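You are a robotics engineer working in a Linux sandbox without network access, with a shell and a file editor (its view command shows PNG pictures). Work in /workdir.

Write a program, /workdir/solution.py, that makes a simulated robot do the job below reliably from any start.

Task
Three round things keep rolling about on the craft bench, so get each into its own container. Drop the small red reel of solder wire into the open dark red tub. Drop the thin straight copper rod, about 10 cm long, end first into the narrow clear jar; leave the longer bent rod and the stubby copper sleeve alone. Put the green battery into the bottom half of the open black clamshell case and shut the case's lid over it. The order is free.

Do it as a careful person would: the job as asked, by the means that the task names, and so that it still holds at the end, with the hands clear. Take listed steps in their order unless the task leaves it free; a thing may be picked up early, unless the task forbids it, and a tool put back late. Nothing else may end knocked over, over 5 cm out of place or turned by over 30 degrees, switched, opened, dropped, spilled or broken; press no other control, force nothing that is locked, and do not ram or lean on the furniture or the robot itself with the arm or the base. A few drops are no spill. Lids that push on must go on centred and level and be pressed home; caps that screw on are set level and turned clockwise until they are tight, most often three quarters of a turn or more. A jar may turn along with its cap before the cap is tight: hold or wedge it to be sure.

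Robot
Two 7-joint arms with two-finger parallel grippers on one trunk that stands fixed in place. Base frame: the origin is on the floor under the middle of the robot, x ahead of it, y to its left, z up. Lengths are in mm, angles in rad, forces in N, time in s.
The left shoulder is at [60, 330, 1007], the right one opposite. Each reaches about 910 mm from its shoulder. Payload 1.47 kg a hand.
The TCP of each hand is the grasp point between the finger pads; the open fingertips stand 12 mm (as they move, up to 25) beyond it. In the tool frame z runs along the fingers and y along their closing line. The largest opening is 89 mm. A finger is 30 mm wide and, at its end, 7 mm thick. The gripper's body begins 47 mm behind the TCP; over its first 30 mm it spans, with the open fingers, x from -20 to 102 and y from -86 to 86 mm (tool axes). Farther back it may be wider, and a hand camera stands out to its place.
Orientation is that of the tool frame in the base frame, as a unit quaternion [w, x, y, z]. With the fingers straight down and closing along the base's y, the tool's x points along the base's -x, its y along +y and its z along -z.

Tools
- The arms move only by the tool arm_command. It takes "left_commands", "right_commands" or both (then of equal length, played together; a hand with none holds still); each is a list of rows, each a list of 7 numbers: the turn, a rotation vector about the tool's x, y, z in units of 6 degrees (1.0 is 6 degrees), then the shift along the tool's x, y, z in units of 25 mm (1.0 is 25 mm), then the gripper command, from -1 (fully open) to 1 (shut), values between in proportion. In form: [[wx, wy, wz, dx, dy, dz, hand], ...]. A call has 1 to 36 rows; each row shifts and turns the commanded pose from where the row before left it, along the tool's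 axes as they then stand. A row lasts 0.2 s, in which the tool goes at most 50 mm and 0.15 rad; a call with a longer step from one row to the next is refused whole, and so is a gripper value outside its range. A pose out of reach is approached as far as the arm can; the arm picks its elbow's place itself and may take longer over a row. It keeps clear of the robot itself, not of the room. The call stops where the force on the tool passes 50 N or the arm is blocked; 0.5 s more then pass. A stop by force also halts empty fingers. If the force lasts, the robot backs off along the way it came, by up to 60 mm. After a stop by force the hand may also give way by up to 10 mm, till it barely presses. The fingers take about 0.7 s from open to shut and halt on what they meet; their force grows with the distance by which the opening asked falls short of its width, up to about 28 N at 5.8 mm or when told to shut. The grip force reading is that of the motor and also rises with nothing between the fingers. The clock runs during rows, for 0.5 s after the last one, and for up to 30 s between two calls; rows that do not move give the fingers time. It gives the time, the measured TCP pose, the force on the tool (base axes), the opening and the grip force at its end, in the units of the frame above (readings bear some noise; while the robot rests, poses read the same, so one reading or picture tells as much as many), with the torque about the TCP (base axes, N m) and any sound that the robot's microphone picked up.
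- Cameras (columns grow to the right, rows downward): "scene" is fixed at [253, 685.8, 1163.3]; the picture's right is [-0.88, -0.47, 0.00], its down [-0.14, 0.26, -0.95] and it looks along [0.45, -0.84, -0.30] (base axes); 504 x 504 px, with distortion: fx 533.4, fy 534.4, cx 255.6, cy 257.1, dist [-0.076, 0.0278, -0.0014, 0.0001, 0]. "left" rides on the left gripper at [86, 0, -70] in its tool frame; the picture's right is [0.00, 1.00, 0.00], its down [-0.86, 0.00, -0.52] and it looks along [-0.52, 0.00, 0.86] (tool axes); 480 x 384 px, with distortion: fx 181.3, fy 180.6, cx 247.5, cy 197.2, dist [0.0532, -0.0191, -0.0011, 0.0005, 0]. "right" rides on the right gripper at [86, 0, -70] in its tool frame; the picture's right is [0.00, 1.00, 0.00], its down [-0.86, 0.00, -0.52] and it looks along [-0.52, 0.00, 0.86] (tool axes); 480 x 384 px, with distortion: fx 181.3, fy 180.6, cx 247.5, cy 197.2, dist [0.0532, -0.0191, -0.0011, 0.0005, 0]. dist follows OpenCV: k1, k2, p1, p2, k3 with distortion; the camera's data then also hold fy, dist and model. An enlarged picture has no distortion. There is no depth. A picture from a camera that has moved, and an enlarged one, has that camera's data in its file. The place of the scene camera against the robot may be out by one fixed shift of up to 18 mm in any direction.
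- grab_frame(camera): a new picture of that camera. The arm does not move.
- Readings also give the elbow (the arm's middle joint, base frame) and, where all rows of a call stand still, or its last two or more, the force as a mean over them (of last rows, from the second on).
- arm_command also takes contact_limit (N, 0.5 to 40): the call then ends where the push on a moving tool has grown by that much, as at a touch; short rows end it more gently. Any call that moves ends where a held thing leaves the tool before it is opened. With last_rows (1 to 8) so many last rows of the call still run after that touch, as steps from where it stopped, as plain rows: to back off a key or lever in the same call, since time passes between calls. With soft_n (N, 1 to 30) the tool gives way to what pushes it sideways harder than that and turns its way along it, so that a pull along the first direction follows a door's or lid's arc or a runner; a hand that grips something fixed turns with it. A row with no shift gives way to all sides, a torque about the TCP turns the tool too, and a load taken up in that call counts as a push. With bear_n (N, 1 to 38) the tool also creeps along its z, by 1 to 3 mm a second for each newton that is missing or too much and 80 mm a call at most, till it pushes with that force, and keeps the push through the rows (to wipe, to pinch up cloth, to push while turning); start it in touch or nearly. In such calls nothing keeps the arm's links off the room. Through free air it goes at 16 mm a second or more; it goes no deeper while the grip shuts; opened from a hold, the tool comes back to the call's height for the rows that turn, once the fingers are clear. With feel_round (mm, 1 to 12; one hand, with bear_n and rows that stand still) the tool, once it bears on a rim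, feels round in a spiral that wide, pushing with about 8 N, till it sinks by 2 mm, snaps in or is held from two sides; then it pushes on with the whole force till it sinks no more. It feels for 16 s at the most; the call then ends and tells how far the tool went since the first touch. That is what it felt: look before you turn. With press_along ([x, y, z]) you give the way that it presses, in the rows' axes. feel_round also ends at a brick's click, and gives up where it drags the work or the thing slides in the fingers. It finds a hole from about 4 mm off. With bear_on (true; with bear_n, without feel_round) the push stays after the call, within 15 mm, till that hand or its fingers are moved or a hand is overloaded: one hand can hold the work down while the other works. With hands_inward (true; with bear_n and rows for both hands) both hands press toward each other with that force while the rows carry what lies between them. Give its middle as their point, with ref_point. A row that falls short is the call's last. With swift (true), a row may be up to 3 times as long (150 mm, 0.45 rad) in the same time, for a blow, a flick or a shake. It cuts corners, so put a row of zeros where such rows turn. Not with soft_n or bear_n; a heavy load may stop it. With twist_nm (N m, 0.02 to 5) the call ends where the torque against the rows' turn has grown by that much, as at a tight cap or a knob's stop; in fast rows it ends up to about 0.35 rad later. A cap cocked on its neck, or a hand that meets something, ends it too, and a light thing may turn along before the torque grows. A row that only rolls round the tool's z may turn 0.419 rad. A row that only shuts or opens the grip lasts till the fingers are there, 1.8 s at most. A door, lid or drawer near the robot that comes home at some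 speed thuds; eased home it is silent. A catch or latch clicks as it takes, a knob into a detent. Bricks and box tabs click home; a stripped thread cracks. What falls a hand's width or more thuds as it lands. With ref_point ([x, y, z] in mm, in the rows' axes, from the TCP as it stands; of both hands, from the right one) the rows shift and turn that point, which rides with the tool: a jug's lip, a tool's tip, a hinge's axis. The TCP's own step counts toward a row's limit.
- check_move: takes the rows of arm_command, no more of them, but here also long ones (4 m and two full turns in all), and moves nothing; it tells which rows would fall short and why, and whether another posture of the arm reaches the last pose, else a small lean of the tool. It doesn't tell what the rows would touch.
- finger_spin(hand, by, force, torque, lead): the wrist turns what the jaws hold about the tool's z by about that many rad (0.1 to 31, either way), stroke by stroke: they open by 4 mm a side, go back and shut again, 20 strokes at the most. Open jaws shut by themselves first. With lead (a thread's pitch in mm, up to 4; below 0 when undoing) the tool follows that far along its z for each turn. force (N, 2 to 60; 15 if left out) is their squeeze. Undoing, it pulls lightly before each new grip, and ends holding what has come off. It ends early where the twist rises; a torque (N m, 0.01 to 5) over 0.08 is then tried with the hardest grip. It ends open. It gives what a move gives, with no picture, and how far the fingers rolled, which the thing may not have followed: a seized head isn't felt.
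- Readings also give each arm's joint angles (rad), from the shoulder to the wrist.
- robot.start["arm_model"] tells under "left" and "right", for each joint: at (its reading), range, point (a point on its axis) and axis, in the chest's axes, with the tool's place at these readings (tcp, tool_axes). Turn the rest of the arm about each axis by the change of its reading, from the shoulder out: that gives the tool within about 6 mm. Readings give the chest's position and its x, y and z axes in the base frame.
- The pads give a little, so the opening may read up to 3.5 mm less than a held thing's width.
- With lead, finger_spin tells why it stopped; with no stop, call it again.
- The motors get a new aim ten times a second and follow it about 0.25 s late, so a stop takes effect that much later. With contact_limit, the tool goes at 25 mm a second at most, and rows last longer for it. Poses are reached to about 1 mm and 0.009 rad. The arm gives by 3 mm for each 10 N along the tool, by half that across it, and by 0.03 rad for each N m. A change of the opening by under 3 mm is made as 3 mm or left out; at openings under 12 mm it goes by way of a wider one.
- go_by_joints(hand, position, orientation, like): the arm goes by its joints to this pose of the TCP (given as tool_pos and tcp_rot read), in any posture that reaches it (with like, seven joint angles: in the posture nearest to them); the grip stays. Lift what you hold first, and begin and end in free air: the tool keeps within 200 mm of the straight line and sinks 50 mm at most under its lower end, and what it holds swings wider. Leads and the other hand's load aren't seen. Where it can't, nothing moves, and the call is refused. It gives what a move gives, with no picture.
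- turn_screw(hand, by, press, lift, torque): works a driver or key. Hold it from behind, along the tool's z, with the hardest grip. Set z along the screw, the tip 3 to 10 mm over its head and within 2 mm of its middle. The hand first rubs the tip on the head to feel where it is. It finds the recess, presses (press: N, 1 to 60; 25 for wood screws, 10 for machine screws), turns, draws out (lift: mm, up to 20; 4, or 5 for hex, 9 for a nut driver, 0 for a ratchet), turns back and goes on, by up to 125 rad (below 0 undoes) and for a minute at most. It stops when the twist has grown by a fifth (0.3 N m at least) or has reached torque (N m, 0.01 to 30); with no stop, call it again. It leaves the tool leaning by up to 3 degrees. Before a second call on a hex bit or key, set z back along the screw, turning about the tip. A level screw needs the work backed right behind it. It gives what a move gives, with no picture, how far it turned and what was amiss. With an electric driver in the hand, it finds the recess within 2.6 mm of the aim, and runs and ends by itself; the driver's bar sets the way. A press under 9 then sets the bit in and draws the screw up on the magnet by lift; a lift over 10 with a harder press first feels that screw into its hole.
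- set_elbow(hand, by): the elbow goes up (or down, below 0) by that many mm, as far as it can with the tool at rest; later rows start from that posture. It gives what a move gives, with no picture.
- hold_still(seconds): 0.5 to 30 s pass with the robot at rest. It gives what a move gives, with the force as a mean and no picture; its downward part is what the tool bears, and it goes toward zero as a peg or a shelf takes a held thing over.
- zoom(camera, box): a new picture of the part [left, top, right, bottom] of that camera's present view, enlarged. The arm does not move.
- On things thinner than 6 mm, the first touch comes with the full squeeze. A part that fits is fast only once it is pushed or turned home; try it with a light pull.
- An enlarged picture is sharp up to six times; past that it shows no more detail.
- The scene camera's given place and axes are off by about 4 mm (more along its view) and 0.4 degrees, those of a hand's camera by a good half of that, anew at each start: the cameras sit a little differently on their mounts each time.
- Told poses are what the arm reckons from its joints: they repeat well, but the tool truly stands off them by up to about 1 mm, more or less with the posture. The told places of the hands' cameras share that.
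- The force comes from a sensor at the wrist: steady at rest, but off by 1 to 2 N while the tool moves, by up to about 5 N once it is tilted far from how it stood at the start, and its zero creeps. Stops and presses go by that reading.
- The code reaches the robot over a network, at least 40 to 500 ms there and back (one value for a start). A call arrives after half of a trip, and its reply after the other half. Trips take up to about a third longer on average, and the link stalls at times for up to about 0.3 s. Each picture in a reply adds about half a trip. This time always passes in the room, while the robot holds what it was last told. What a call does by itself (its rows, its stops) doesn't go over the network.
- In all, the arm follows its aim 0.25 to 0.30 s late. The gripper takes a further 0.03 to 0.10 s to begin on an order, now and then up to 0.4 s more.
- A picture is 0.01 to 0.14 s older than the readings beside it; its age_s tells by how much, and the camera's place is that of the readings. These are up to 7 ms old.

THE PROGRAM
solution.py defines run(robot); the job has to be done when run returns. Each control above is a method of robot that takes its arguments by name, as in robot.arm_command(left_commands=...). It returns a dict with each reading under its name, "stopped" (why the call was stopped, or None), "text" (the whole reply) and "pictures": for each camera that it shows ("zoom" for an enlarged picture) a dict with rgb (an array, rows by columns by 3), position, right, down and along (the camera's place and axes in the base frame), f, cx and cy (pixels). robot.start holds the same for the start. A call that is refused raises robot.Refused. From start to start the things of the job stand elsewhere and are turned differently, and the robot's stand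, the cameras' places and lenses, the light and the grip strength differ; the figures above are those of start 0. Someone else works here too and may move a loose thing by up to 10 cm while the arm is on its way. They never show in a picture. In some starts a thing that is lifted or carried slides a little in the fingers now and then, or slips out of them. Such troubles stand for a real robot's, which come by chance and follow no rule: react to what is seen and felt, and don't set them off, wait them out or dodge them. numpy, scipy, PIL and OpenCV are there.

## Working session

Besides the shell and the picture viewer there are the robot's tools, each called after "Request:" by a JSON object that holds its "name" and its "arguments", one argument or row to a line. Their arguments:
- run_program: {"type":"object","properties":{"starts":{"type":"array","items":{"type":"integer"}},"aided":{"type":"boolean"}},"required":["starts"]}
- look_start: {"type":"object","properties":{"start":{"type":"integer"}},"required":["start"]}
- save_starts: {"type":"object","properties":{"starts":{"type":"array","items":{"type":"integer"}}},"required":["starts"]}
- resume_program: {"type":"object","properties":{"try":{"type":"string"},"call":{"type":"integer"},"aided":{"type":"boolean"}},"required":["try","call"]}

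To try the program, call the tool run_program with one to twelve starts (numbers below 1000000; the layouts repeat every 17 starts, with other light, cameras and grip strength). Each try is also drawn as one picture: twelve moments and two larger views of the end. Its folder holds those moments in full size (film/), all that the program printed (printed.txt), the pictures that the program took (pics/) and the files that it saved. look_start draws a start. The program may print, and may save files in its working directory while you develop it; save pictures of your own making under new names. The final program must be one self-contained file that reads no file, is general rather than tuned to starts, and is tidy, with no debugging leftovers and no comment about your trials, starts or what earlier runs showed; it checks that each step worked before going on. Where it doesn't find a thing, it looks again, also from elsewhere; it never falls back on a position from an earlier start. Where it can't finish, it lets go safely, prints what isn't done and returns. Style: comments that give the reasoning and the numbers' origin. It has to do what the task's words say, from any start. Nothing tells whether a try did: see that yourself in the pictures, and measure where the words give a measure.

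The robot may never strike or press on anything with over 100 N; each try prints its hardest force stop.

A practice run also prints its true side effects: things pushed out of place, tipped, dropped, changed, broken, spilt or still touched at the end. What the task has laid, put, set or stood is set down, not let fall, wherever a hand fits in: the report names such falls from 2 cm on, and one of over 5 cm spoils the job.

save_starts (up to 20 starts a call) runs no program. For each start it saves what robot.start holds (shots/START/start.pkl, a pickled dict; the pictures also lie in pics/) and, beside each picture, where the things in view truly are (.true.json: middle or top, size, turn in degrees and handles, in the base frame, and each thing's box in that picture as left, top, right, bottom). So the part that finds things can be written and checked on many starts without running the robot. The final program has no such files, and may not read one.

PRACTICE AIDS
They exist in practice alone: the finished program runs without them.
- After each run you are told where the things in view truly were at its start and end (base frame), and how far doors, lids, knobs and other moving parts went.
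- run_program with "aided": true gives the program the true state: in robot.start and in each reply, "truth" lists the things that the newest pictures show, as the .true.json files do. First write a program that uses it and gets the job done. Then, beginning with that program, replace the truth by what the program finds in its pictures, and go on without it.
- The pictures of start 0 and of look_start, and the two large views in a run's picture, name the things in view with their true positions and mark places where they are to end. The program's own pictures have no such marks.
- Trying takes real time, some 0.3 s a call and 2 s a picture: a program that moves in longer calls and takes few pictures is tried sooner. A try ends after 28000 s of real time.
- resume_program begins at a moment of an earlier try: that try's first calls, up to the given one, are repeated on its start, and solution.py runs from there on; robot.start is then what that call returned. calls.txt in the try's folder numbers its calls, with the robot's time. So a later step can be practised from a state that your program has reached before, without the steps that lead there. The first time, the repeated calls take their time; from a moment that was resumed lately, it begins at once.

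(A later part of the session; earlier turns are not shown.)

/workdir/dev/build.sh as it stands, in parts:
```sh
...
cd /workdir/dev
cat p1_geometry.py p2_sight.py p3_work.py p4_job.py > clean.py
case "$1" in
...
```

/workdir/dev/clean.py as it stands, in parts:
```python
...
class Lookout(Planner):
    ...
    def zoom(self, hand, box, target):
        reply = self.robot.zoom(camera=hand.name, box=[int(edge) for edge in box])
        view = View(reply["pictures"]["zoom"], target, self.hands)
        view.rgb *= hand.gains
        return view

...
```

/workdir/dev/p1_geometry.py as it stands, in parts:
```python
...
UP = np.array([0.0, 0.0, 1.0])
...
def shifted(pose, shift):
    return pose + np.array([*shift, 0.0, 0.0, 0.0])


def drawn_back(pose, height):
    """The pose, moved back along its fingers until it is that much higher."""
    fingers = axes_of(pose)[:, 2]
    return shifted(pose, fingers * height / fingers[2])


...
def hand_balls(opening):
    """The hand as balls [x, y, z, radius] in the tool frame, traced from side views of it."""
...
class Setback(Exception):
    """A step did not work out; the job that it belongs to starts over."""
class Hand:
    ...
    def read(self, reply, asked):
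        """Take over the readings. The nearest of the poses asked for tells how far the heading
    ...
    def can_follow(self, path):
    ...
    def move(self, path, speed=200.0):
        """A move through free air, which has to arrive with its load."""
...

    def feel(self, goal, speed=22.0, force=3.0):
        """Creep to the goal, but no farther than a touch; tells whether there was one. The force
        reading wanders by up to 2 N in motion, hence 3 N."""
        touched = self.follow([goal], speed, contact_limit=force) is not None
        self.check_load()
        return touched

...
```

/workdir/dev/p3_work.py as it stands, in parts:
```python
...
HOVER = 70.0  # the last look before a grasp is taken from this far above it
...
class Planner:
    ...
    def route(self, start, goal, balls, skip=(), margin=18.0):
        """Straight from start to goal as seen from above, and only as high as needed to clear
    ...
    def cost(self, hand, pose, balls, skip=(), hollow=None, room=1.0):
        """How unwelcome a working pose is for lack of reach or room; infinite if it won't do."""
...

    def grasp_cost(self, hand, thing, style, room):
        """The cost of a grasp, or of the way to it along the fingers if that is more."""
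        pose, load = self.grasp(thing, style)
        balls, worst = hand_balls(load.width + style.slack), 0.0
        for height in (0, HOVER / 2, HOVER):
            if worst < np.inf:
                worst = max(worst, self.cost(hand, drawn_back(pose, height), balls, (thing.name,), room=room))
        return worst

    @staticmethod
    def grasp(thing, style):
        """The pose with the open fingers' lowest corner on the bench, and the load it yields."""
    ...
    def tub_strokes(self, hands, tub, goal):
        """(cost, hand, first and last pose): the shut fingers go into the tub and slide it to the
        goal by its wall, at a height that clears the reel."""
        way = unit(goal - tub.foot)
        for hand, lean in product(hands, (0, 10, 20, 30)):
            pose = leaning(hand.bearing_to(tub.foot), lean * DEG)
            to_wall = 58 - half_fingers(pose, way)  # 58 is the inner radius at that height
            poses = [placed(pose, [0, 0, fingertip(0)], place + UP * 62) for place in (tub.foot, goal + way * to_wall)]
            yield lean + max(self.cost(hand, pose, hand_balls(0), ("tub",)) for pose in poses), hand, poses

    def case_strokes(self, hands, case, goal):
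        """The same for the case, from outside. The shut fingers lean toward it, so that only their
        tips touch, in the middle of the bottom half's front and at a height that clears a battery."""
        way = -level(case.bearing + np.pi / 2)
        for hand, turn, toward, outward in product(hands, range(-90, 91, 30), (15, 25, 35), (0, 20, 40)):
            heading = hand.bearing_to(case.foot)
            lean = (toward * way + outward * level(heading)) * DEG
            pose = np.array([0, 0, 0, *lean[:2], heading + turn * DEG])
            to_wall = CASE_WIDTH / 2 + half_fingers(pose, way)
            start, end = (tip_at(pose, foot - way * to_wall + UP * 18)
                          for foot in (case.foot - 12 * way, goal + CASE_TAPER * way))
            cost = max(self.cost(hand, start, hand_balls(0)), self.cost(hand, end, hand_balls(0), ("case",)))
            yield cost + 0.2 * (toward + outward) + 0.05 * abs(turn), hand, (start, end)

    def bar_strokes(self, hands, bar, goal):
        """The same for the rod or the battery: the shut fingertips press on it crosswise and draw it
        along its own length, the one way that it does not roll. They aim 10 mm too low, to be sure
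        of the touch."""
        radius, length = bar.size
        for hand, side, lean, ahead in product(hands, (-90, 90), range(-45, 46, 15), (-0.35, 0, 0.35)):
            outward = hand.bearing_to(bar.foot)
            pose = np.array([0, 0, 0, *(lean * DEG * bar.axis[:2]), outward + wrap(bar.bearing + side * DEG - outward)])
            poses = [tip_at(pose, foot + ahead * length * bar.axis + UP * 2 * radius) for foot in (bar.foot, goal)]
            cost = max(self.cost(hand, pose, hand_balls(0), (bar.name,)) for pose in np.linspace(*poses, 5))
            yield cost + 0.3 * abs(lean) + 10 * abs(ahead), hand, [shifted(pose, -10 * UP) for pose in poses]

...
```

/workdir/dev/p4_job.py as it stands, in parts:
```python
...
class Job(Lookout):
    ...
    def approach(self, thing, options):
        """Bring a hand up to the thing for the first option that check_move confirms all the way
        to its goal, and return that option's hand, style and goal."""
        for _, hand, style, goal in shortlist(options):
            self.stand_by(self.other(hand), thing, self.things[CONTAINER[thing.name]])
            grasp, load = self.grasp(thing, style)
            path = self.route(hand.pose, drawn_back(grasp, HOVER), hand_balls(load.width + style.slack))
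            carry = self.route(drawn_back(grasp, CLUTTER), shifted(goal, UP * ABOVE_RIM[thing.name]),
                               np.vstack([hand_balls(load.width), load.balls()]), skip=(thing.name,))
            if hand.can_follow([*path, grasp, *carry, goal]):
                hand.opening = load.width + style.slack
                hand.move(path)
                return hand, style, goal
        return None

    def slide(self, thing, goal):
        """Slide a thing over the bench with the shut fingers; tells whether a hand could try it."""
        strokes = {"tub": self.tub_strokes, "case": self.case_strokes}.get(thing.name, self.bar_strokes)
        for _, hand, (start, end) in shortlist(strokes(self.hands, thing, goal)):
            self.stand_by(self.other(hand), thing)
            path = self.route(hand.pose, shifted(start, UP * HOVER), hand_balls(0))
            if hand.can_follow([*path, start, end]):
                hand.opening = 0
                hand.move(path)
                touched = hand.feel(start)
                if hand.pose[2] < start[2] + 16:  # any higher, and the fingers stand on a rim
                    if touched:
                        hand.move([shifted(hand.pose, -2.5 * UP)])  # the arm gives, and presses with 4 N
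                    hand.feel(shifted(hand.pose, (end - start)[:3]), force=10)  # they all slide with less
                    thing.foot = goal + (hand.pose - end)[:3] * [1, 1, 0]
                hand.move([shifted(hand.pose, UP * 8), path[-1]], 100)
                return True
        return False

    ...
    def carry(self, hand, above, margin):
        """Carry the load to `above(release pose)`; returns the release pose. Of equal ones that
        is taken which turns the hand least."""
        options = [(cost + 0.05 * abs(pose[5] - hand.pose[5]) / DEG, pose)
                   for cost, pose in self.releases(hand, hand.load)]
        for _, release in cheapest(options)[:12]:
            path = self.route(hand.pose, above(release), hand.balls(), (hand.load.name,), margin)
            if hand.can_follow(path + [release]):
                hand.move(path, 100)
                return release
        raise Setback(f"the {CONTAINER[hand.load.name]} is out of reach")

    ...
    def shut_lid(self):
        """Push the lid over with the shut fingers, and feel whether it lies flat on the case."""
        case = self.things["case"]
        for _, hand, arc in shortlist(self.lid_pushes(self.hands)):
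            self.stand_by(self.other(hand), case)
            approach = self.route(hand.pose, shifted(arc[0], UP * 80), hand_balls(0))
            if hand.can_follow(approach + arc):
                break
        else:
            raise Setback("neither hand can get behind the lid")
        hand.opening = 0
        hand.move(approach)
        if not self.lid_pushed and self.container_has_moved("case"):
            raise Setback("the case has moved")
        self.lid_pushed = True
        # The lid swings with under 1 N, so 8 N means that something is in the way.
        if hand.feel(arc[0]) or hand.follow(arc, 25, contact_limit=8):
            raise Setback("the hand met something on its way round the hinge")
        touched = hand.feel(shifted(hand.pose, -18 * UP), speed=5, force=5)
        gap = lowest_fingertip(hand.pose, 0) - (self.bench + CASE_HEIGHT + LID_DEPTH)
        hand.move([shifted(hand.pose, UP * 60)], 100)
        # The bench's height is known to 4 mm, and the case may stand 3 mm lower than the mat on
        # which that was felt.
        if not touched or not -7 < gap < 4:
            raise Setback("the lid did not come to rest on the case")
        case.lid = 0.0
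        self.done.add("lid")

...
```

View /workdir/runs/032_start176/film/06_174s.png

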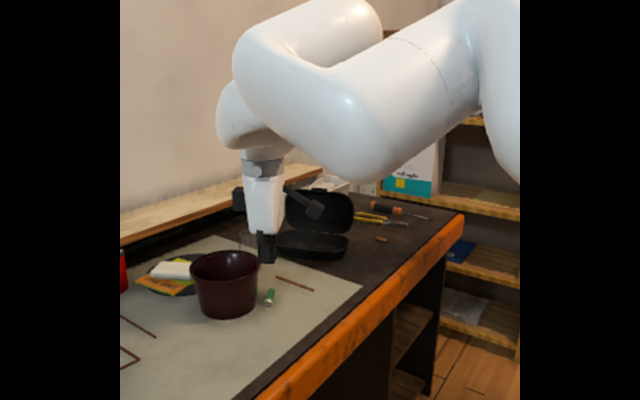

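```bash
cd /workdir; cat dev/p2_sight.py; cat dev/p5_spy.py dev/p9_exp.py dev/p8_resume.py
```

```text
# ---------------------------------------------------------------------------------------------
# Seeing. A thing is found by moving a model of it about until its outline lies on edges and its
# body on its colour, in all the given pictures at once.
# ---------------------------------------------------------------------------------------------

def ramp(value, low, high):
    return np.clip((value - low) / (high - low), 0, 1)


def colour_match(name, rgb):
    """From 0 to 1, how well each pixel has the thing's colour. Ratios keep this independent of
    the light; the constants in them keep the grain of dark pixels from counting as colour."""
    r, g, b = np.moveaxis(rgb, -1, 0)
    redness = (r - g) / (r + g + 40)  # mat 0.04, bench 0.08, copper 0.18 to 0.28, reel 0.45
    not_orange = ramp((b + 10) / (g + 10), 0.38, 0.5)  # orange 0.3, copper in the shade 0.6, reel 0.7
    if name == "reel":
        return ramp(redness, 0.25, 0.38) * ramp(r, 60, 90) * not_orange
    if name == "rod":
        return ramp(redness, 0.07, 0.16) * ramp(redness, 0.42, 0.33) * ramp(r, 45, 75) * not_orange
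    if name == "battery":
        return ramp((g - np.maximum(r, b)) / (r + g + 40), 0.01, 0.07)
    if name == "tub":
        return ramp(redness, 0.08, 0.2) * ramp(r, 130, 90)
    if name == "case":
        return ramp(redness, 0.12, 0.07) * ramp(r, 90, 65)
    return np.ones_like(r)  # glass has the colour of whatever is behind it


def edge_directions(rgb, scale):
    """For each pixel (cos, sin) of twice the direction of its edge, near 0 where there is none.
    Taken in the logarithm and divided by the contrast round about, black on dark brown and glass
    on grey stand out like any other edge."""
    blur = max(0.9, 0.4 * scale)
    across, down = np.gradient(cv2.GaussianBlur(np.log(rgb + 12), None, blur), axis=(1, 0))
    xx, yy, xy = ((a * b).sum(axis=-1) for a, b in ((across, across), (down, down), (across, down)))
    contrast = (xx + yy + cv2.GaussianBlur(xx + yy, None, 2.5 * blur)) / 2
    grain = (0.013 / blur) ** 2
    return np.dstack([yy - xx, -2 * xy]) / (contrast + grain)[..., None]


def sample(image, pixels):
    """The image at a table of pixels; 0 outside of it."""
    return cv2.remap(image, pixels, None, cv2.INTER_LINEAR)


class View:
    """An enlarged, and therefore undistorted, picture of what lies round `target`."""

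    def __init__(self, picture, target, hands):
        self.rgb = picture["rgb"].astype(np.float32)
        self.eye = np.float32(picture["position"])
        right, down, along = np.float32([picture["right"], picture["down"], picture["along"]])
        focal = float(picture["f"])
        self.lens = np.float32([focal * right + picture["cx"] * along,
                                focal * down + picture["cy"] * along, along]).T
        self.scale = focal / max(float((target - self.eye) @ along), 60.0)  # pixels per mm
        self.edges = edge_directions(self.rgb, self.scale)
        self.clear = np.ones(self.rgb.shape[:2], np.float32)  # 0 where a hand is in the way
        for hand in hands:
            balls = hand_balls(hand.width)
            for middle, radius in zip(to_base(hand.pose, balls[:, :3]), balls[:, 3]):
                depth = (middle - self.eye) @ along
                if depth > 1.5 * radius:
                    cv2.circle(self.clear, self.pixels(middle).astype(int),
                               int(focal * radius / depth), 0, -1)

    def pixels(self, points):
        local = (np.float32(points) - self.eye) @ self.lens
        return local[..., :2] / np.maximum(local[..., 2:], 10)

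    def layers(self, name, blur, covers):
        """Colour match, edge directions and visibility, blurred by `blur` mm. A cover is a cloud
        of points round something that hides what is behind it."""
        clear = self.clear.copy()
        for cover in covers:
            cv2.fillConvexPoly(clear, cv2.convexHull(self.pixels(cover).astype(np.int32)), 0)
        colour = cv2.GaussianBlur(colour_match(name, self.rgb), None, 0.6 * blur * self.scale,
                                  borderType=cv2.BORDER_CONSTANT)
        edges = cv2.GaussianBlur(self.edges, None, blur * self.scale)
        return np.dstack([colour, edges, np.ones_like(clear)]) * clear[..., None]


def white_balance(views):
    """Gains that take out a camera's cast and brightness: they bring the lighter greys in its
    pictures to the warm grey, usual in this room, for which the colour tests are made."""
    pixels = np.vstack([view.rgb.reshape(-1, 3) for view in views])
    greys = pixels[(pixels.min(axis=1) > 0.6 * pixels.max(axis=1)) & (pixels.max(axis=1) < 250)]
    light = greys[greys[:, 1] >= np.percentile(greys[:, 1], 70)]
    return np.float32([180, 170, 146]) / np.median(light, axis=0)


def bench_height(left_views, right_views, highest):
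    """The height at which the two hands' pictures, laid flat, agree best."""
    def detail(view):
        grey = np.log(view.rgb.mean(axis=-1) + 12)
        band = cv2.GaussianBlur(grey, None, 2.0) - cv2.GaussianBlur(grey, None, 6.0)
        return np.tanh(band / 0.03) * view.clear

    sides = [[(view, detail(view)) for view in views] for views in (left_views, right_views)]
    patch = grid(np.arange(-50, 450, 2.5), np.arange(-250, 250, 2.5), [0.0]).reshape(200, 200, 3)
    patch[..., :2] += (left_views[0].eye + right_views[0].eye)[:2] / 2
    heights, agreement = np.arange(highest - 400, highest, 2.0), []
    for height in heights:
        left, right = (sum(sample(image, view.pixels(patch + UP * height)) for view, image in side)
                       for side in sides)
        agreement.append((left * right).mean())
    return float(heights[np.argmax(ndimage.gaussian_filter1d(agreement, 1))])


def ring(along, radius, start=-180, end=180, count=24):
    """Points (along the axis, across it, toward the eye) of a circle; 0 degrees is nearest."""
    angles = np.linspace(start, end, count) * DEG
    return np.column_stack([np.full(count, along), radius * np.sin(angles), radius * np.cos(angles)])


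@dataclass
class Model:
    """What to expect round a thing's middle: curves that lie on edges, points inside that have
    its colour, and groups of points outside that have not. The case's coordinates are (along, to
    the front, up), those of a round thing (along its axis, across it, toward the eye)."""
    name: str
    curves: list
    inside: np.ndarray
    outside: list
    edge_share: float  # of the score; more for things that differ little from their ground

    def score(self, views, layers, middles, axes):
        """From 0 (nothing there) to about 1, for each of the given places and directions."""
        parts = [*self.curves, self.inside, *self.outside]
        probes, stops = np.float32(np.vstack(parts)), np.cumsum([len(part) for part in parts])
        middles, axes, count = np.float32(middles), np.float32(axes), len(self.curves)
        evidence, seen = 0.0, 0.0
        for view, layer in zip(views, layers):
            across = np.cross(np.float32(UP) if self.name == "case" else view.eye - middles, axes)
            across /= np.linalg.norm(across, axis=-1, keepdims=True) + 1e-6
            frames = np.stack([axes, across, np.cross(axes, across)], axis=1)
            pixels = view.pixels(middles[:, None] + probes @ frames)
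            found, cosine, sine, clear = np.moveaxis(sample(layer, pixels), -1, 0)
            for curve in map(slice, [0, *stops], stops[:count]):
                run, rise = np.moveaxis(np.gradient(pixels[:, curve], axis=1), -1, 0)
                found[:, curve] = ((cosine[:, curve] * (run ** 2 - rise ** 2) + sine[:, curve] * 2 * run * rise)
                                   / (run ** 2 + rise ** 2 + 1e-6))
            evidence, seen = evidence + found, seen + clear
        evidence /= np.maximum(seen, 1)
        # A point that no picture shows may have the colour or not.
        evidence[:, stops[count - 1]:] += 0.35 * np.maximum(1 - seen[:, stops[count - 1]:], 0)
        means = [part.mean(axis=1) for part in np.split(evidence, stops[:-1], axis=1)]
        edges, (inside, *outside) = means[:count], means[count:]
        outline = (np.mean(edges, axis=0) + np.min(edges, axis=0)) / 2  # no curve may be missing
        alone = 1 - np.max([0 * inside, *outside], axis=0)
        return inside * (self.edge_share * outline + (1 - self.edge_share) * alone)


def bar_model(name, radius, length, ends=(-1, 1)):
    half = length / 2
    sides, beside = ([np.linspace((-half, y, 0), (half, y, 0), 12) for y in (-width, width)]
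                     for width in (radius, radius + 5))
    beyond = [np.linspace((end * (half + 4), 0, 0), (end * (half + 10), 0, 0), 4) for end in ends]
    return Model(name, sides, np.linspace((1 - half, 0, 0), (half - 1, 0, 0), 24), beside + beyond, 0.3)


def model_of(thing):
    name = thing.name
    if name == "case":
        rim, floor = case_outline(2), case_outline(20)[::3]
        hinge, axes = Thing(name, -UP * CASE_HEIGHT).lid_frame(thing.lid)
        lid, lining = (hinge + (part + [0, CASE_WIDTH / 2, 0]) @ axes for part in (rim, floor))
        return Model(name, [rim, lid], np.vstack([floor, lining]), [], 0.75)
    radius, length = thing.size
    top = length / 2
    if name == "rod":
        # Its length is what tells it from the longer bent rod and from the stubby sleeve.
        return bar_model(name, radius, length)
    if name == "battery":
        # Only the green part: that shifts the middle by 5 mm, well within a finger's width.
        return bar_model(name, radius, length - 10)
    if name == "reel":
        # One flange faces the eye; of the other only the nearest edge shows beside the wire.
        flanges = np.vstack([ring(top, radius - 4), ring(top, radius - 12, count=12),
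                             ring(1 - top, radius - 1, -50, 50, 10)])
        round_about = [ring(top + 2, radius + 6, start, start + 60, 6) for start in (90, 150, 210)]
        return Model(name, [ring(top, radius)], flanges, round_about + [ring(-top - 2, radius + 6, -60, 60, 8)], 0.3)
    if name == "tub":
        curves = [ring(top, radius, count=36), ring(-top, TUB_FOOT_RADIUS, -60, 60, 12)]
        return Model(name, curves, ring(top, radius - 9), [ring(top, radius + 9, 90, 270)], 0.5)
    # The jar's curves run in the middle of its 3 mm glass: round the mouth, and on either side
    # down the neck and the wall, which is straight for two thirds of the height, and round the foot.
    heights = np.linspace(0.45, -0.45, 14) * length
    radii = np.interp(heights / length, [0.2, 0.38], [radius, JAR_MOUTH_RADIUS]) - 1.5
    side = np.vstack([np.column_stack([heights, radii, 0 * radii]), ring(-top, radius - 1, 80, 0, 7)])
    return Model(name, [ring(top, JAR_MOUTH_RADIUS - 1.5), side, side * [1, -1, 1]], np.zeros((1, 3)), [], 1.0)


def steps_within(limit, step):
    return step * np.arange(-(limit // step), limit // step + 1)


def grid(*ranges):
    return np.stack(np.meshgrid(*ranges, indexing="ij"), axis=-1).reshape(-1, len(ranges))


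def best_fits(model, views, covers, placing, guesses, steps):
    """(score, parameters) of the best few fits, best first. `placing` turns rows of parameters
    into middles and axes. The guesses, `steps` apart, are tried on blurred pictures, and the best
    of them are then refined on sharper ones."""
    def scores(layers, trials):
        return np.concatenate([model.score(views, layers, *placing(trials[k:k + 1000]))
                               for k in range(0, len(trials), 1000)])

    blurred, sharp = ([view.layers(model.name, blur, covers) for view in views]
                      for blur in (0.6 * steps[0], 1.2))
    ranked = guesses[np.argsort(-scores(blurred, guesses))]
    fits = []
    while len(ranked) and len(fits) < 6:
        best = ranked[0]
        ranked = ranked[(np.abs(ranked - best) > 2.5 * np.array(steps)).any(axis=1)]
        for layers, share in ((blurred, 0.4), (sharp, 0.25), (sharp, 0.08)):
            trials = best + grid(*[np.unique(np.arange(-2, 3) * step * share) for step in steps])
            results = scores(layers, trials)
            best = trials[np.argmax(results)]
        fits.append((float(results.max()), best))
    return sorted(fits, key=lambda fit: -fit[0])


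def locate(thing, views, reach, turn=np.pi, covers=()):
    """(score, thing) for the likeliest places of a thing on the bench, within `reach` mm and
    `turn` rad of how it is given, best first."""
    upright = thing.name != "case" and not thing.lying

    def placing(rows):
        axes = np.tile(UP, (len(rows), 1)) if upright else level(rows[:, 2])
        return np.column_stack([rows[:, :2], np.full(len(rows), thing.middle[2])]), axes

    # The steps are about as fine as the thing's narrowest feature.
    step, twist = {"rod": (3.0, 5 * DEG), "case": (9.0, 9 * DEG)}.get(thing.name, (4.0, 12 * DEG))
    offsets = steps_within(reach, step)
    places = thing.middle + grid(offsets, offsets, [0.0])
    # Away from the given place, only those well in view and near its colour are worth trying.
    spread = 2.0 if thing.name in ("rod", "battery") else 25.0
    pixels = [view.pixels(places).reshape(len(offsets), -1, 2) for view in views]
    colour = np.max([sample(view.layers(thing.name, spread, covers), table)[..., 0].ravel()
                     for view, table in zip(views, pixels)], axis=0)
    places = places[(colour > max(colour.max() * (0.9 if thing.name == "jar" else 0.3), 0.02))
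                    | (np.linalg.norm(places - thing.middle, axis=1) < 15)]
    if thing.name in ("rod", "battery"):
        turn = min(turn, np.pi / 2)  # both ends look alike
    bearings = thing.bearing + steps_within(0 if upright else turn, twist)
    guesses = np.column_stack([places[:, :2].repeat(len(bearings), axis=0), np.tile(bearings, len(places))])
    fits = best_fits(model_of(thing), views, covers, placing, guesses, (step, step, 0 if upright else twist))
    return [(score, replace(thing, foot=np.array([x, y, thing.foot[2]]), bearing=bearing))
            for score, (x, y, bearing) in fits]


def locate_held_rod(load, pose, views):
    """(score, load) of the rod in a hand at this pose. It stays in the plane between the pads and
    crosses them, but may have slid and turned there. Only its free half is matched: the fingers
    hide most of the other."""
    def in_tool(rows):
        along, across, angle = rows.T
        axes = np.column_stack([np.cos(angle), 0 * angle, np.sin(angle)])
        pads = np.array([-5, 0, fingertip(load.width) - 8])
        return pads + along[:, None] * axes + across[:, None] * np.cross(axes, [0, 1, 0]), axes

    def placing(rows):
        middles, axes = in_tool(rows)
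        return to_base(pose, middles + axes * ROD_LENGTH / 4), axes @ axes_of(pose).T

    steps = (3.0, 3.0, 3 * DEG)
    angles = np.arctan2(load.axis[2], load.axis[0]) + steps_within(45 * DEG, steps[2])
    guesses = grid(np.arange(9, 58, steps[0]), steps_within(12, steps[1]), angles)
    model = bar_model("rod", ROD_RADIUS, ROD_LENGTH / 2, ends=(1,))
    score, best = best_fits(model, views, (), placing, guesses, steps)[0]
    (middle,), (axis,) = in_tool(best[None])
    return score, replace(load, middle=middle, axis=axis)


def rod_in_jar_score(jar, views):
    """How well a rod that stands on the jar's floor, leaning any way, fits the pictures."""
    def placing(rows):
        axes = np.column_stack([rows[:, 2:], np.sqrt(1 - (rows[:, 2:] ** 2).sum(axis=1))])
        return jar.foot + np.column_stack([rows[:, :2], FLOOR + axes[:, 2] * ROD_LENGTH / 2]), axes

    steps = (3.0, 3.0, 0.08, 0.08)
    guesses = grid(*map(steps_within, (18, 18, 0.41, 0.41), steps))
    return best_fits(bar_model("rod", ROD_RADIUS, ROD_LENGTH), views, (), placing, guesses, steps)[0][0]


import pickle, time, inspect
NAMES={'reel':'solder wire reel','tub':'dark red tub','battery':'rechargeable battery','rod':'short copper rod','jar':'clear parts jar','case':'shell case'}
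class Spy:
    """logs every call; the truth is only printed, never used"""
    def __init__(s,robot):
        s.r=robot; s.start=robot.start; s.Refused=robot.Refused; s.truth={}; s.n=0; s.log=[]; s.last=robot.start; s.note(robot.start,'start',{})
    def note(s,r,name,kw):
        if 'left_tool_pos' in r: s.last=r
        for t in r.get('truth',[]):
            o=s.truth.get(t['name']); s.truth[t['name']]=t
            if o and 'centre' in t and np.linalg.norm(np.subtract(o['centre'],t['centre']))>3 and 'lid' not in t['name'] and min(np.linalg.norm(np.subtract(t['centre'],s.last[h+'_tool_pos']))/(75 if 'rod' in t['name'] else 40)+10*(s.last[h+'_grip_force']<10)+10*(s.last[h+'_gripper_width']<2) for h in('left','right'))>1:
                say('   MOVED',t['name'],o['centre'],'->',t['centre'],t.get('yaw'),t.get('tilt'))
        if r.get('stopped') and 'as much as was asked' not in r['stopped']: print('   STOPPED',s.n,r['stopped'])
        if r.get('heard'): say('   HEARD',r['heard'])
        if r.get('pictures'): s.log.append(dict(n=s.n,tag=[f.function for f in inspect.stack(0)[2:9]],kw=kw,pictures=r['pictures'],truth=dict(s.truth),state={k:v for k,v in s.last.items() if k not in('pictures','truth','text','arm_model')}))
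    def __getattr__(s,name):
        def call(**kw):
            s.n+=1; r=getattr(s.r,name)(**kw); s.note(r,name,kw); return r
        return call
SPY=None; NOTES=[]
def say(*a): NOTES.append(f"{SPY.n if SPY else 0} "+' '.join(map(str,a)))
def err(t):
    T=SPY.truth.get(NAMES[t.name])
    if not T: return np.round(t.foot[:2])
    return np.round(t.foot[:2]-T.get('centre',T.get('top'))[:2]).astype(int)
_locate=locate
def locate(thing,views,reach,*a,**k):
    r=_locate(thing,views,reach,*a,**k); s,t=r[0]
    far=max([s2 for s2,t2 in r if np.linalg.norm(t2.foot-t.foot)>ASTRAY],default=0)
    say(' loc',inspect.stack(0)[1].function,t.name,'lying' if t.lying else '',len(views),int(reach),f'{s:.2f} next {far:.2f}',err(t),round(t.bearing/DEG)); return r
_held=locate_held_rod
def locate_held_rod(load,pose,views):
    s,l=_held(load,pose,views); T=SPY.truth.get(NAMES['rod'])
    say(' held',f'{s:.2f}','tip change',np.round(l.free_end-load.free_end),'angle',round(np.arctan2(l.axis[2],l.axis[0])/DEG),'err',np.round(to_base(pose,l.middle)-T['centre']) if T else '',T and (T['yaw'],T['tilt'])); return s,l
_injar=rod_in_jar_score
def rod_in_jar_score(j,v):
    s=_injar(j,v); say(' injar',round(s,2)); return s
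_feel=Hand.feel
def feel(self,goal,*a,**k):
    t=_feel(self,goal,*a,**k); say(' feel',inspect.stack(0)[1].function,self.name,t,'dz',round(self.pose[2]-goal[2],1),'tip',round(lowest_fingertip(self.pose,self.width),1),'w',self.width,np.round(self.pose[3:]/DEG)); return t
Hand.feel=feel
_cf=Hand.can_follow
def cf(self,path):
    r=_cf(self,path)
    if not r: say(' cannot',inspect.stack(0)[1].function,self.name,np.round(path[-1][:3]),np.round(path[-1][3:]/DEG))
    return r
Hand.can_follow=cf
_lg=Job.let_go
def lg(self):
    import sys; say('SETBACK',sys.exc_info()[1]); _lg(self)
Job.let_go=lg
_approach=Job.approach
def approach(self,thing,options):
    w=_approach(self,thing,options)
    say(' approach',thing.name,len(options),w and (w[0].name,[round(x/DEG) for x in(w[1].turn,w[1].lean,w[1].roll)],w[1].slack,round(w[1].shift))); return w
Job.approach=approach
_gbj=Hand.go_by_joints
def gbj(self,pose):
    j=self.joints.copy(); _gbj(self,pose); say(' byjoints',inspect.stack(0)[1].function,self.name,j.round(1),self.joints.round(1))
Hand.go_by_joints=gbj
def run(robot):
    global SPY
    SPY=Spy(robot)
    try: Job(SPY).work()
    finally:
        pickle.dump(SPY.log,open('log.pkl','wb')); open('notes.txt','w').write('\n'.join(NOTES)+'\n')


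def run(robot):
    st=dict(robot.hold_still(seconds=0.5)); st['pictures']={h:robot.grab_frame(camera=h)['pictures'][h] for h in('left','right')}
    st['arm_model']={'left':{'point':[[60,330,0]]},'right':{'point':[[60,-330,0]]}}
    robot.start=st; J=Job(robot); J.bench=723.
    print(st['right_joint angles'],st['left_joint angles'])
    f=lambda x,y: np.array([x,y,723.])
    J.things=dict(battery=Thing('battery',f(665,-108),25*DEG,True),tub=Thing('tub',f(790,200)),jar=Thing('jar',f(850,70)),case=Thing('case',f(820,-117),28*DEG))
    thing=J.things['battery']; opts=J.transfers(J.hands,thing)
    print([(round(c),h.name[0]) for c,h,_,_ in opts[:60]])
    for rnd in range(2):
        for name in ('right','left'):
          for _,hand,style,goal in [o for o in opts if o[1].name==name][:9:4]:
            grasp, load = J.grasp(thing, style)
            path = J.route(hand.pose, drawn_back(grasp, HOVER), hand_balls(load.width + style.slack))
            carry = J.route(drawn_back(grasp, CLUTTER), shifted(goal, UP * 43), np.vstack([hand_balls(load.width), load.balls()]), skip=(thing.name,))
            P=[*path, grasp, *carry, goal]
            poses = [pose for start, goal in zip([hand.pose] + P, P) for pose in between(start, goal, 150, 0.8)]
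            print(name,len(path),len(poses),round(style.lean/DEG),round(style.roll/DEG),robot.check_move(**{hand.name+'_commands':hand.rows(poses)})['text'][:330])
        if rnd==0:
            h=J.hands[1]; h.go_by_joints(h.pose); print(robot.hold_still(seconds=0.5)['right_joint angles'])


def run(robot):
    global SPY
    SPY=Spy(robot)
    st=dict(robot.hold_still(seconds=0.5)); st['pictures']={h:robot.grab_frame(camera=h)['pictures'][h] for h in('left','right')}
    st['arm_model']=robot.start.get('arm_model') or {'left':{'point':[[60,330,0]]},'right':{'point':[[60,-330,0]]}}
    SPY.start=st
    J=Job(SPY)
    try:
        J.survey(*LOOKOUTS[0]); J.felt_bench(726.)
        J.things.update(case=Thing('case',np.array([794.,-37,726]),18*DEG,lid=0.),rod=Thing('rod',np.array([730.,115,726]),0.,True))
        J.homes={k:replace(t,foot=t.foot.copy()) for k,t in J.things.items()}
        J.homes['reel']=Thing('reel',np.array([659.,55,726])); J.done={'reel','battery','lid'}; J.lid_pushed=True
        J.work()
    finally:
        pickle.dump(SPY.log,open('log.pkl','wb')); open('notes.txt','w').write('\n'.join(NOTES)+'\n')
```

```bash
cd /workdir; sed -n 120,175p runs/032_start176/notes.txt; cat > dev/p9_show.py <<'EOF'


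def run(robot):
    from PIL import Image
    s=robot.start
    print(s['text'][:2500])
    for c in ('scene','left','right'):
        Image.fromarray(robot.grab_frame(camera=c)['pictures'][c]['rgb']).save(f'x_{c}.png')
    Image.fromarray(robot.zoom(camera='scene',box=[60,60,340,340])['pictures']['zoom']['rgb']).save('x_zoom.png')
EOF
cat dev/clean.py dev/p9_show.py > solution.py
```

```text
79  loc <genexpr> battery lying 2 12 0.92 next 0.00 [ 0 -2] -59
79  loc <genexpr> battery lying 2 12 0.86 next 0.00 [ 6 -4] -61
79  loc <genexpr> battery lying 2 12 0.92 next 0.00 [ 1 -2] -59
81  injar 0.03
81  loc sightings rod lying 2 560 0.94 next 0.64 [0 3] 0
81  loc sightings rod lying 2 560 0.96 next 0.61 [ 0 -1] 0
81  loc <genexpr> rod lying 2 12 0.94 next 0.00 [0 3] 0
81  loc <genexpr> rod lying 2 12 0.96 next 0.00 [ 0 -1] 0
81  loc <genexpr> rod lying 2 12 0.94 next 0.00 [0 3] 0
81  loc <genexpr> rod lying 2 12 0.96 next 0.00 [ 0 -1] 0
81  approach battery 0 None
81  approach battery 0 None
85 SETBACK the left hand was stopped: stopped in row 28 (left hand): the force on the tool passed its limit at 50 N (the readings are from after the stop); the commanded pose is now the measured one
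93  loc sightings tub  2 560 0.63 next 0.24 [1 8] 0
93  loc sightings tub  2 560 0.83 next 0.00 [1 2] 0
93  loc <genexpr> tub  2 12 0.74 next 0.00 [-7  4] 0
93  loc <genexpr> tub  2 12 0.82 next 0.00 [0 1] 0
93  loc <genexpr> tub  2 12 0.74 next 0.00 [-7  4] 0
93  loc <genexpr> tub  2 12 0.83 next 0.00 [1 2] 0
93  loc sightings case  2 560 0.62 next 0.45 [-4  7] -162
93  loc sightings case  2 560 0.92 next 0.59 [-4 -3] 18
93  loc <genexpr> case  2 12 0.62 next 0.00 [-4  7] -162
93  loc <genexpr> case  2 12 0.40 next 0.00 [  2 -11] -151
93  loc <genexpr> case  2 12 0.56 next 0.00 [-4  8] 18
93  loc <genexpr> case  2 12 0.92 next 0.00 [-2 -2] 18
93  loc sightings jar  4 560 0.49 next 0.23 [2 2] 0
94  loc <genexpr> jar  1 12 0.52 next 0.00 [-1  1] 0
95  loc <genexpr> jar  1 12 0.49 next 0.00 [0 1] 0
95  loc is_inside battery lying 2 92 0.12 next 0.11 [ 109 -165] -14
95  loc is_inside battery lying 2 92 0.05 next 0.04 [ 145 -301] 2
95  loc sightings battery lying 2 560 0.86 next 0.00 [ 5 -4] -62
95  loc sightings battery lying 2 560 0.91 next 0.00 [ 1 -2] -58
95  loc <genexpr> battery lying 2 12 0.86 next 0.00 [ 5 -4] -62
95  loc <genexpr> battery lying 2 12 0.91 next 0.00 [ 0 -2] -59
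95  loc <genexpr> battery lying 2 12 0.86 next 0.43 [ 5 -4] -62
95  loc <genexpr> battery lying 2 12 0.91 next 0.00 [ 1 -2] -58
97  injar 0.03
97  loc sightings rod lying 2 560 0.94 next 0.63 [0 3] 0
97  loc sightings rod lying 2 560 0.96 next 0.52 [ 0 -1] 0
97  loc <genexpr> rod lying 2 12 0.94 next 0.00 [0 3] 0
97  loc <genexpr> rod lying 2 12 0.96 next 0.00 [ 0 -1] 0
97  loc <genexpr> rod lying 2 12 0.94 next 0.00 [1 3] 0
97  loc <genexpr> rod lying 2 12 0.96 next 0.00 [ 0 -1] 0
97  approach battery 0 None
97  approach battery 0 None
102  feel slide left False dz -0.1 tip 781.3 w 0.0 [ 19.  -5. -15.]
103    MOVED solder wire reel [746.0, 147.0, 743.0] -> [769.0, 162.0, 748.0] -161.0 7
103    MOVED dark red tub [738.0, 147.0, 767.0] -> [764.0, 163.0, 773.0] -179.0 7
103  feel slide left False dz -0.3 tip 781.0 w 0.0 [ 19.  -5. -15.]
104    MOVED solder wire reel [769.0, 162.0, 748.0] -> [772.0, 172.0, 743.0] -166.0 0
104    MOVED dark red tub [764.0, 163.0, 773.0] -> [764.0, 170.0, 767.0] 176.0 0
112  loc sightings tub  2 560 0.67 next 0.32 [-2 -4] 0
112  loc sightings tub  2 560 0.77 next 0.00 [0 1] 0
112  loc <genexpr> tub  2 12 0.71 next 0.00 [-7  0] 0
112  loc <genexpr> tub  2 12 0.77 next 0.00 [0 1] 0
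112  loc <genexpr> tub  2 12 0.71 next 0.00 [-6  0] 0
```

Request:
{"name": "resume_program", "arguments": {
  "try": "032_start176",
  "call": 85,
  "aided": true
}}

```text
start 176: the program ran to its end; ended at 176 s after 4 calls; force stops 1, the hardest at 50 N; side effects: flux tub is still touched; picture: runs/033_start176/film.png
truly, at the start (base frame, mm): solder wire reel middle [609.0, -45.0, 739.0], turned -180.0 degrees; dark red tub middle [740.0, 150.0, 767.0], turned -180.0 degrees; rechargeable battery middle [610.0, 90.0, 732.0], turned -180.0 degrees; shell case top [746.0, -136.0, 727.0], turned -162.0 degrees; short copper rod middle [680.0, 15.0, 728.0], turned -180.0 degrees; clear parts jar middle [800.0, 20.0, 771.0], turned -180.0 degrees; clamshell case lid middle [771.0, -213.0, 809.0], turned to 95.0 degrees (shut 0.0, open 95.0)
truly, at the end (base frame, mm): solder wire reel middle [746.0, 147.0, 743.0], turned -161.0 degrees; dark red tub middle [738.0, 147.0, 767.0], turned -179.0 degrees; rechargeable battery middle [680.0, 93.0, 732.0], turned 123.0 degrees; shell case top [746.0, -136.0, 727.0], turned -162.0 degrees; short copper rod middle [680.0, 15.0, 728.0], turned -180.0 degrees; clear parts jar middle [800.0, 20.0, 771.0], turned -180.0 degrees; clamshell case lid middle [771.0, -213.0, 809.0], turned to 95.0 degrees (shut 0.0, open 95.0); grey bench mat middle [802.0, 253.0, 724.0], turned -180.0 degrees; white polishing bar middle [902.0, 147.0, 747.0], turned -152.0 degrees; round soldering plate middle [900.0, 115.0, 728.0], turned -180.0 degrees; yellow sandpaper packet middle [905.0, 145.0, 733.0], turned -172.0 degrees; black clamshell case middle [746.0, -136.0, 739.0], turned -162.0 degrees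; bent copper rod middle [839.0, 294.0, 727.0], turned 176.0 degrees; steel scriber middle [974.0, 274.0, 769.0], turned 161.0 degrees; copper sleeve middle [630.0, -290.0, 729.0], turned -180.0 degrees; 30 mm steel nail middle [821.0, 442.0, 728.0], turned 165.0 degrees
truly, parts that move: clamshell case lid turns from 0 (shut) to 95 (open) degrees: 95 at the start, 95 to 95 on the way, 95 at the end
time: 173.7
left_tool_pos: [682.9, 90.6, 835.2]
left_tcp_rot: [0.0, -0.266, 0.964, 0.001]
left_contact_force: [-1.9, 1.7, 4.0]
left_torque: [0.04, -0.04, 0.04]
left_gripper_width: 6.3
left_grip_force: 0.9
left_joint angles: [0.049, 0.894, 0.522, 1.197, -0.438, 1.161, -2.023]
left_elbow: [315.0, 290.9, 1155.0]
right_tool_pos: [473.0, -200.0, 1054.4]
right_tcp_rot: [-0.148, 0.844, 0.307, 0.414]
right_contact_force: [-0.1, -0.9, -0.8]
right_torque: [0.12, -0.07, 0.1]
right_gripper_width: 20.1
right_grip_force: 0.1
right_joint angles: [0.934, -0.813, -0.764, 2.74, -0.367, 0.225, -0.264]
right_elbow: [-22.0, -501.9, 1235.9]
left joints allow a turn about the tool's z of: [1.222, -5.585]
chest position: [-0.2, 0.1, 1006.9]
chest axes: [[1.0, 0.0, 0.0001], [0.0, 1.0, 0.0], [-0.0001, 0.0, 1.0]]
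stops so far: 1, the hardest at 50 N
stopped in row 28 (left hand): the force on the tool passed its limit at 50 N (the readings are from after the stop); the commanded pose is now the measured one
```

View /workdir/runs/033_start176/film.png

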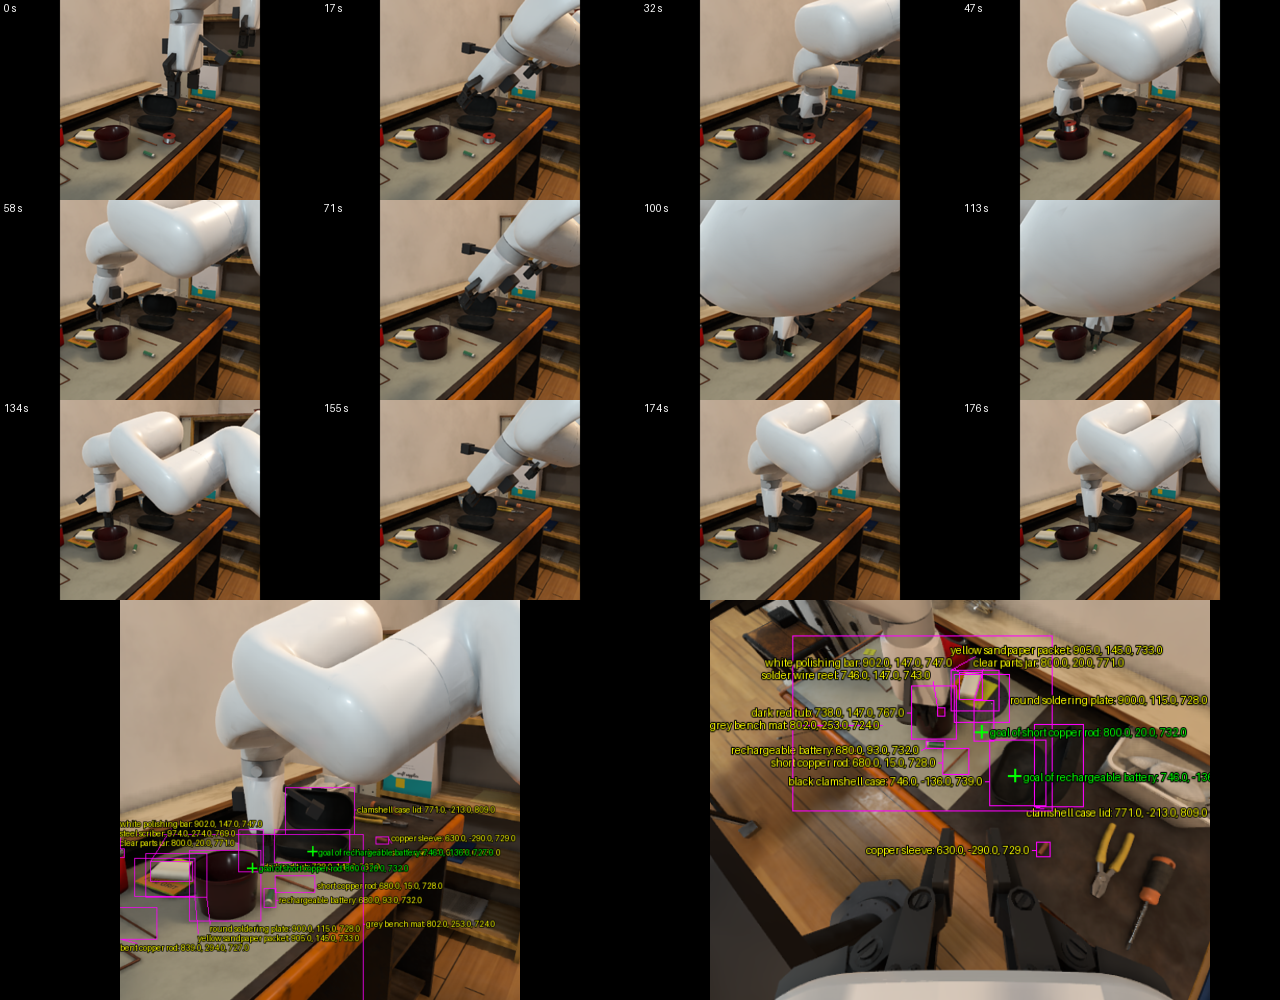

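```bash
cd /workdir; ls runs/033_start176; python3 -c "
from PIL import Image
ims=[Image.open(f'runs/033_start176/x_{c}.png') for c in ('scene','zoom','left','right')]
W=Image.new('RGB',(1010,900))
W.paste(ims[0],(0,0));W.paste(ims[1],(505,0));W.paste(ims[2],(0,510));W.paste(ims[3],(505,510));W.save('dev/m.png')"; grep -il flux -r shots start0 --include=*.json | head -3; python3 - <<'EOF'
import json,glob
for f in sorted(glob.glob('/workdir/shots/0/**/*.true.json',recursive=True)):
    d=json.load(open(f))
    for t in (d if isinstance(d,list) else d.get('things',d)):
        if isinstance(t,dict) and 'flux' in t.get('name',''): print(f,t)
EOF
```

```text
calls.txt
film
film.png
pics
printed.txt
solution.py
x_left.png
x_right.png
x_scene.png
x_zoom.png
```

View /workdir/dev/m.png

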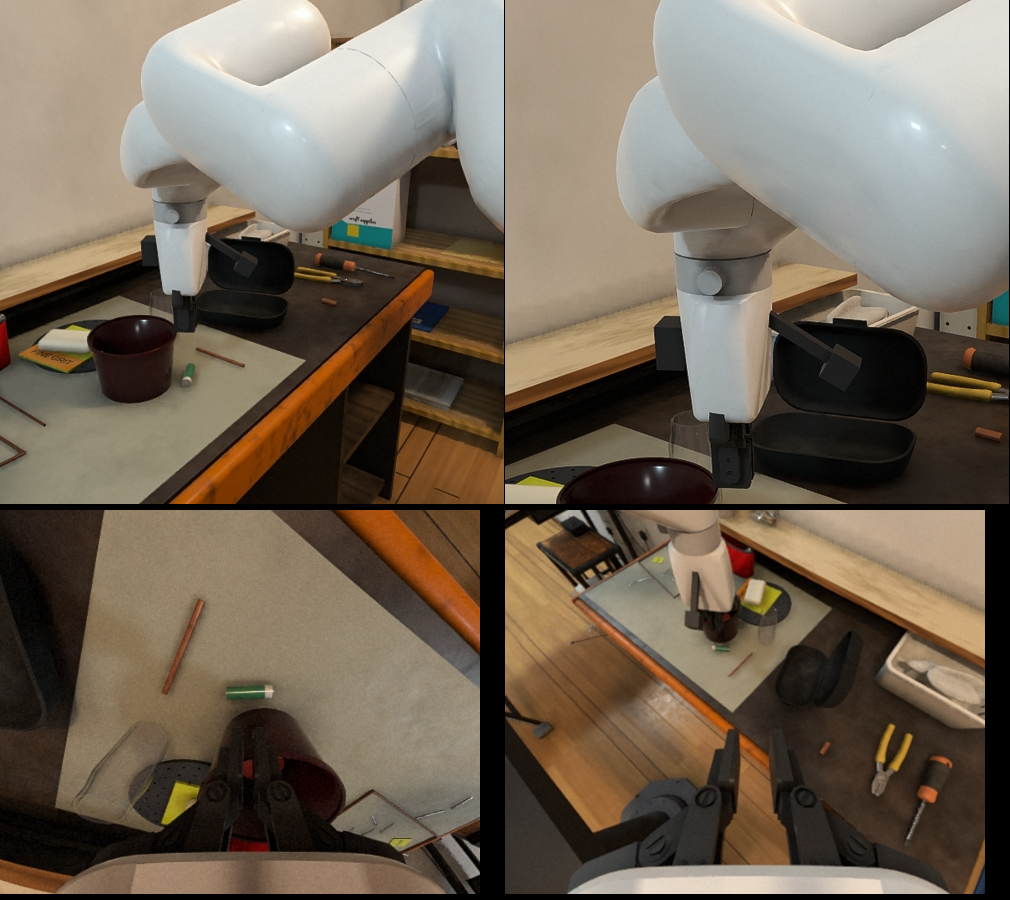

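```bash
cd /workdir/dev; python3 - <<'EOF'
import re
def sub(f,a,b,n=1):
    s=open(f).read(); assert s.count(a)==n,(f,a,s.count(a)); open(f,'w').write(s.replace(a,b))

sub('p3_work.py','''    def grasp_cost(self, hand, thing, style, room):
        """The cost of a grasp, or of the way to it along the fingers if that is more."""
        pose, load = self.grasp(thing, style)
        balls, worst = hand_balls(load.width + style.slack), 0.0
        for height in (0, HOVER / 2, HOVER):
            if worst < np.inf:
                worst = max(worst, self.cost(hand, drawn_back(pose, height), balls, (thing.name,), room=room))
        return worst
''','''    def descent_cost(self, hand, pose, opening, skip=(), room=1.0):
        """The cost of a pose, or of the way to it along the fingers if that is more: the
        containers are wider at their rims than at their feet."""
        balls, worst = hand_balls(opening), 0.0
        for height in (0, HOVER / 2, HOVER):
            if worst < np.inf:
                worst = max(worst, self.cost(hand, drawn_back(pose, height), balls, skip, room=room))
        return worst

    def grasp_cost(self, hand, thing, style, room):
        pose, load = self.grasp(thing, style)
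        return self.descent_cost(hand, pose, load.width + style.slack, (thing.name,), room)
''')
sub('p3_work.py','''            cost = max(self.cost(hand, start, hand_balls(0)), self.cost(hand, end, hand_balls(0), ("case",)))
''','''            cost = max(self.descent_cost(hand, start, 0), self.descent_cost(hand, end, 0, ("case",)))
''')
sub('p3_work.py','''            cost = max(self.cost(hand, pose, hand_balls(0), (bar.name,)) for pose in np.linspace(*poses, 5))
''','''            cost = max(self.descent_cost(hand, pose, 0, (bar.name,)) for pose in np.linspace(*poses, 5))
''')
sub('p3_work.py','''            yield lean + max(self.cost(hand, pose, hand_balls(0), ("tub",)) for pose in poses), hand, poses
''','''            yield lean + max(self.descent_cost(hand, pose, 0, ("tub",)) for pose in poses), hand, poses
''')
sub('p1_geometry.py','''    def feel(self, goal, speed=22.0, force=3.0):''','''    def travel(self, route, speed=200.0):
        """Move along a route. Its last leg leads straight down among the things, and goes by feel."""
        self.move(route[:-1], speed)
        if route[-2][2] > route[-1][2] and self.feel(route[-1], force=8):
            raise Setback(f"the {self.name} hand met something on its way down")

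    def feel(self, goal, speed=22.0, force=3.0):''')
sub('p4_job.py','''                hand.opening = load.width + style.slack
                hand.move(path)
''','''                hand.opening = load.width + style.slack
                hand.travel(path)
''')
sub('p4_job.py','''            path = self.route(hand.pose, shifted(start, UP * HOVER), hand_balls(0))
            if hand.can_follow([*path, start, end]):
                hand.opening = 0
                hand.move(path)
''','''            path = self.route(hand.pose, drawn_back(start, HOVER), hand_balls(0))
            if hand.can_follow([*path, start, end]):
                hand.opening = 0
                hand.travel(path)
''')
sub('p4_job.py','''                hand.move(path, 100)
                return release
''','''                hand.travel(path, 100)
                return release
''')
sub('p4_job.py','''        hand.move(approach)
''','''        hand.travel(approach)
''')
EOF
grep -n "\.move(\|\.travel(\|\.follow(" p4_job.py
```

```text
54:                return hand.move(path, 240)
55:            hand.follow([shifted(hand.pose, UP * max(0, pose[2] - hand.pose[2]))])
258:                hand.travel(path)
270:                hand.travel(path)
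274:                        hand.move([shifted(hand.pose, -2.5 * UP)])  # the arm gives, and presses with 4 N
277:                hand.move([shifted(hand.pose, UP * 8), path[-1]], 100)
288:        hand.move([drawn_back(grasp, HOVER)])
294:            hand.move([load.origin])
299:                return hand.move([drawn_back(hand.pose, CLUTTER)], 100)
301:        hand.move([drawn_back(hand.pose, CLUTTER)], 100)
318:                hand.travel(path, 100)
335:            hand.move([shifted(hand.pose, UP * (release[2] + ABOVE_RIM[name] - hand.pose[2]))], 100)
339:            hand.move([shifted(hand.pose, UP * 3)])  # the opening fingers must not lever on the rim
341:        hand.move([shifted(hand.pose, UP * 110)])
373:            hand.move([aimed], 60)
377:            hand.move([shifted(hand.pose, UP * 3)])
379:        hand.move([shifted(hand.pose, UP * 40)], 100)
392:        hand.travel(approach)
397:        if hand.feel(arc[0]) or hand.follow(arc, 25, contact_limit=8):
401:        hand.move([shifted(hand.pose, UP * 60)], 100)
414:                hand.follow(self.route(hand.pose, shifted(origin, UP * HOVER), hand.balls(), (hand.load.name,)), 100)
415:                hand.follow([shifted(hand.pose, UP * (origin[2] - 10 - hand.pose[2]))], 25, contact_limit=3)
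417:                hand.follow([shifted(hand.pose, UP * HOVER)], 100)
```

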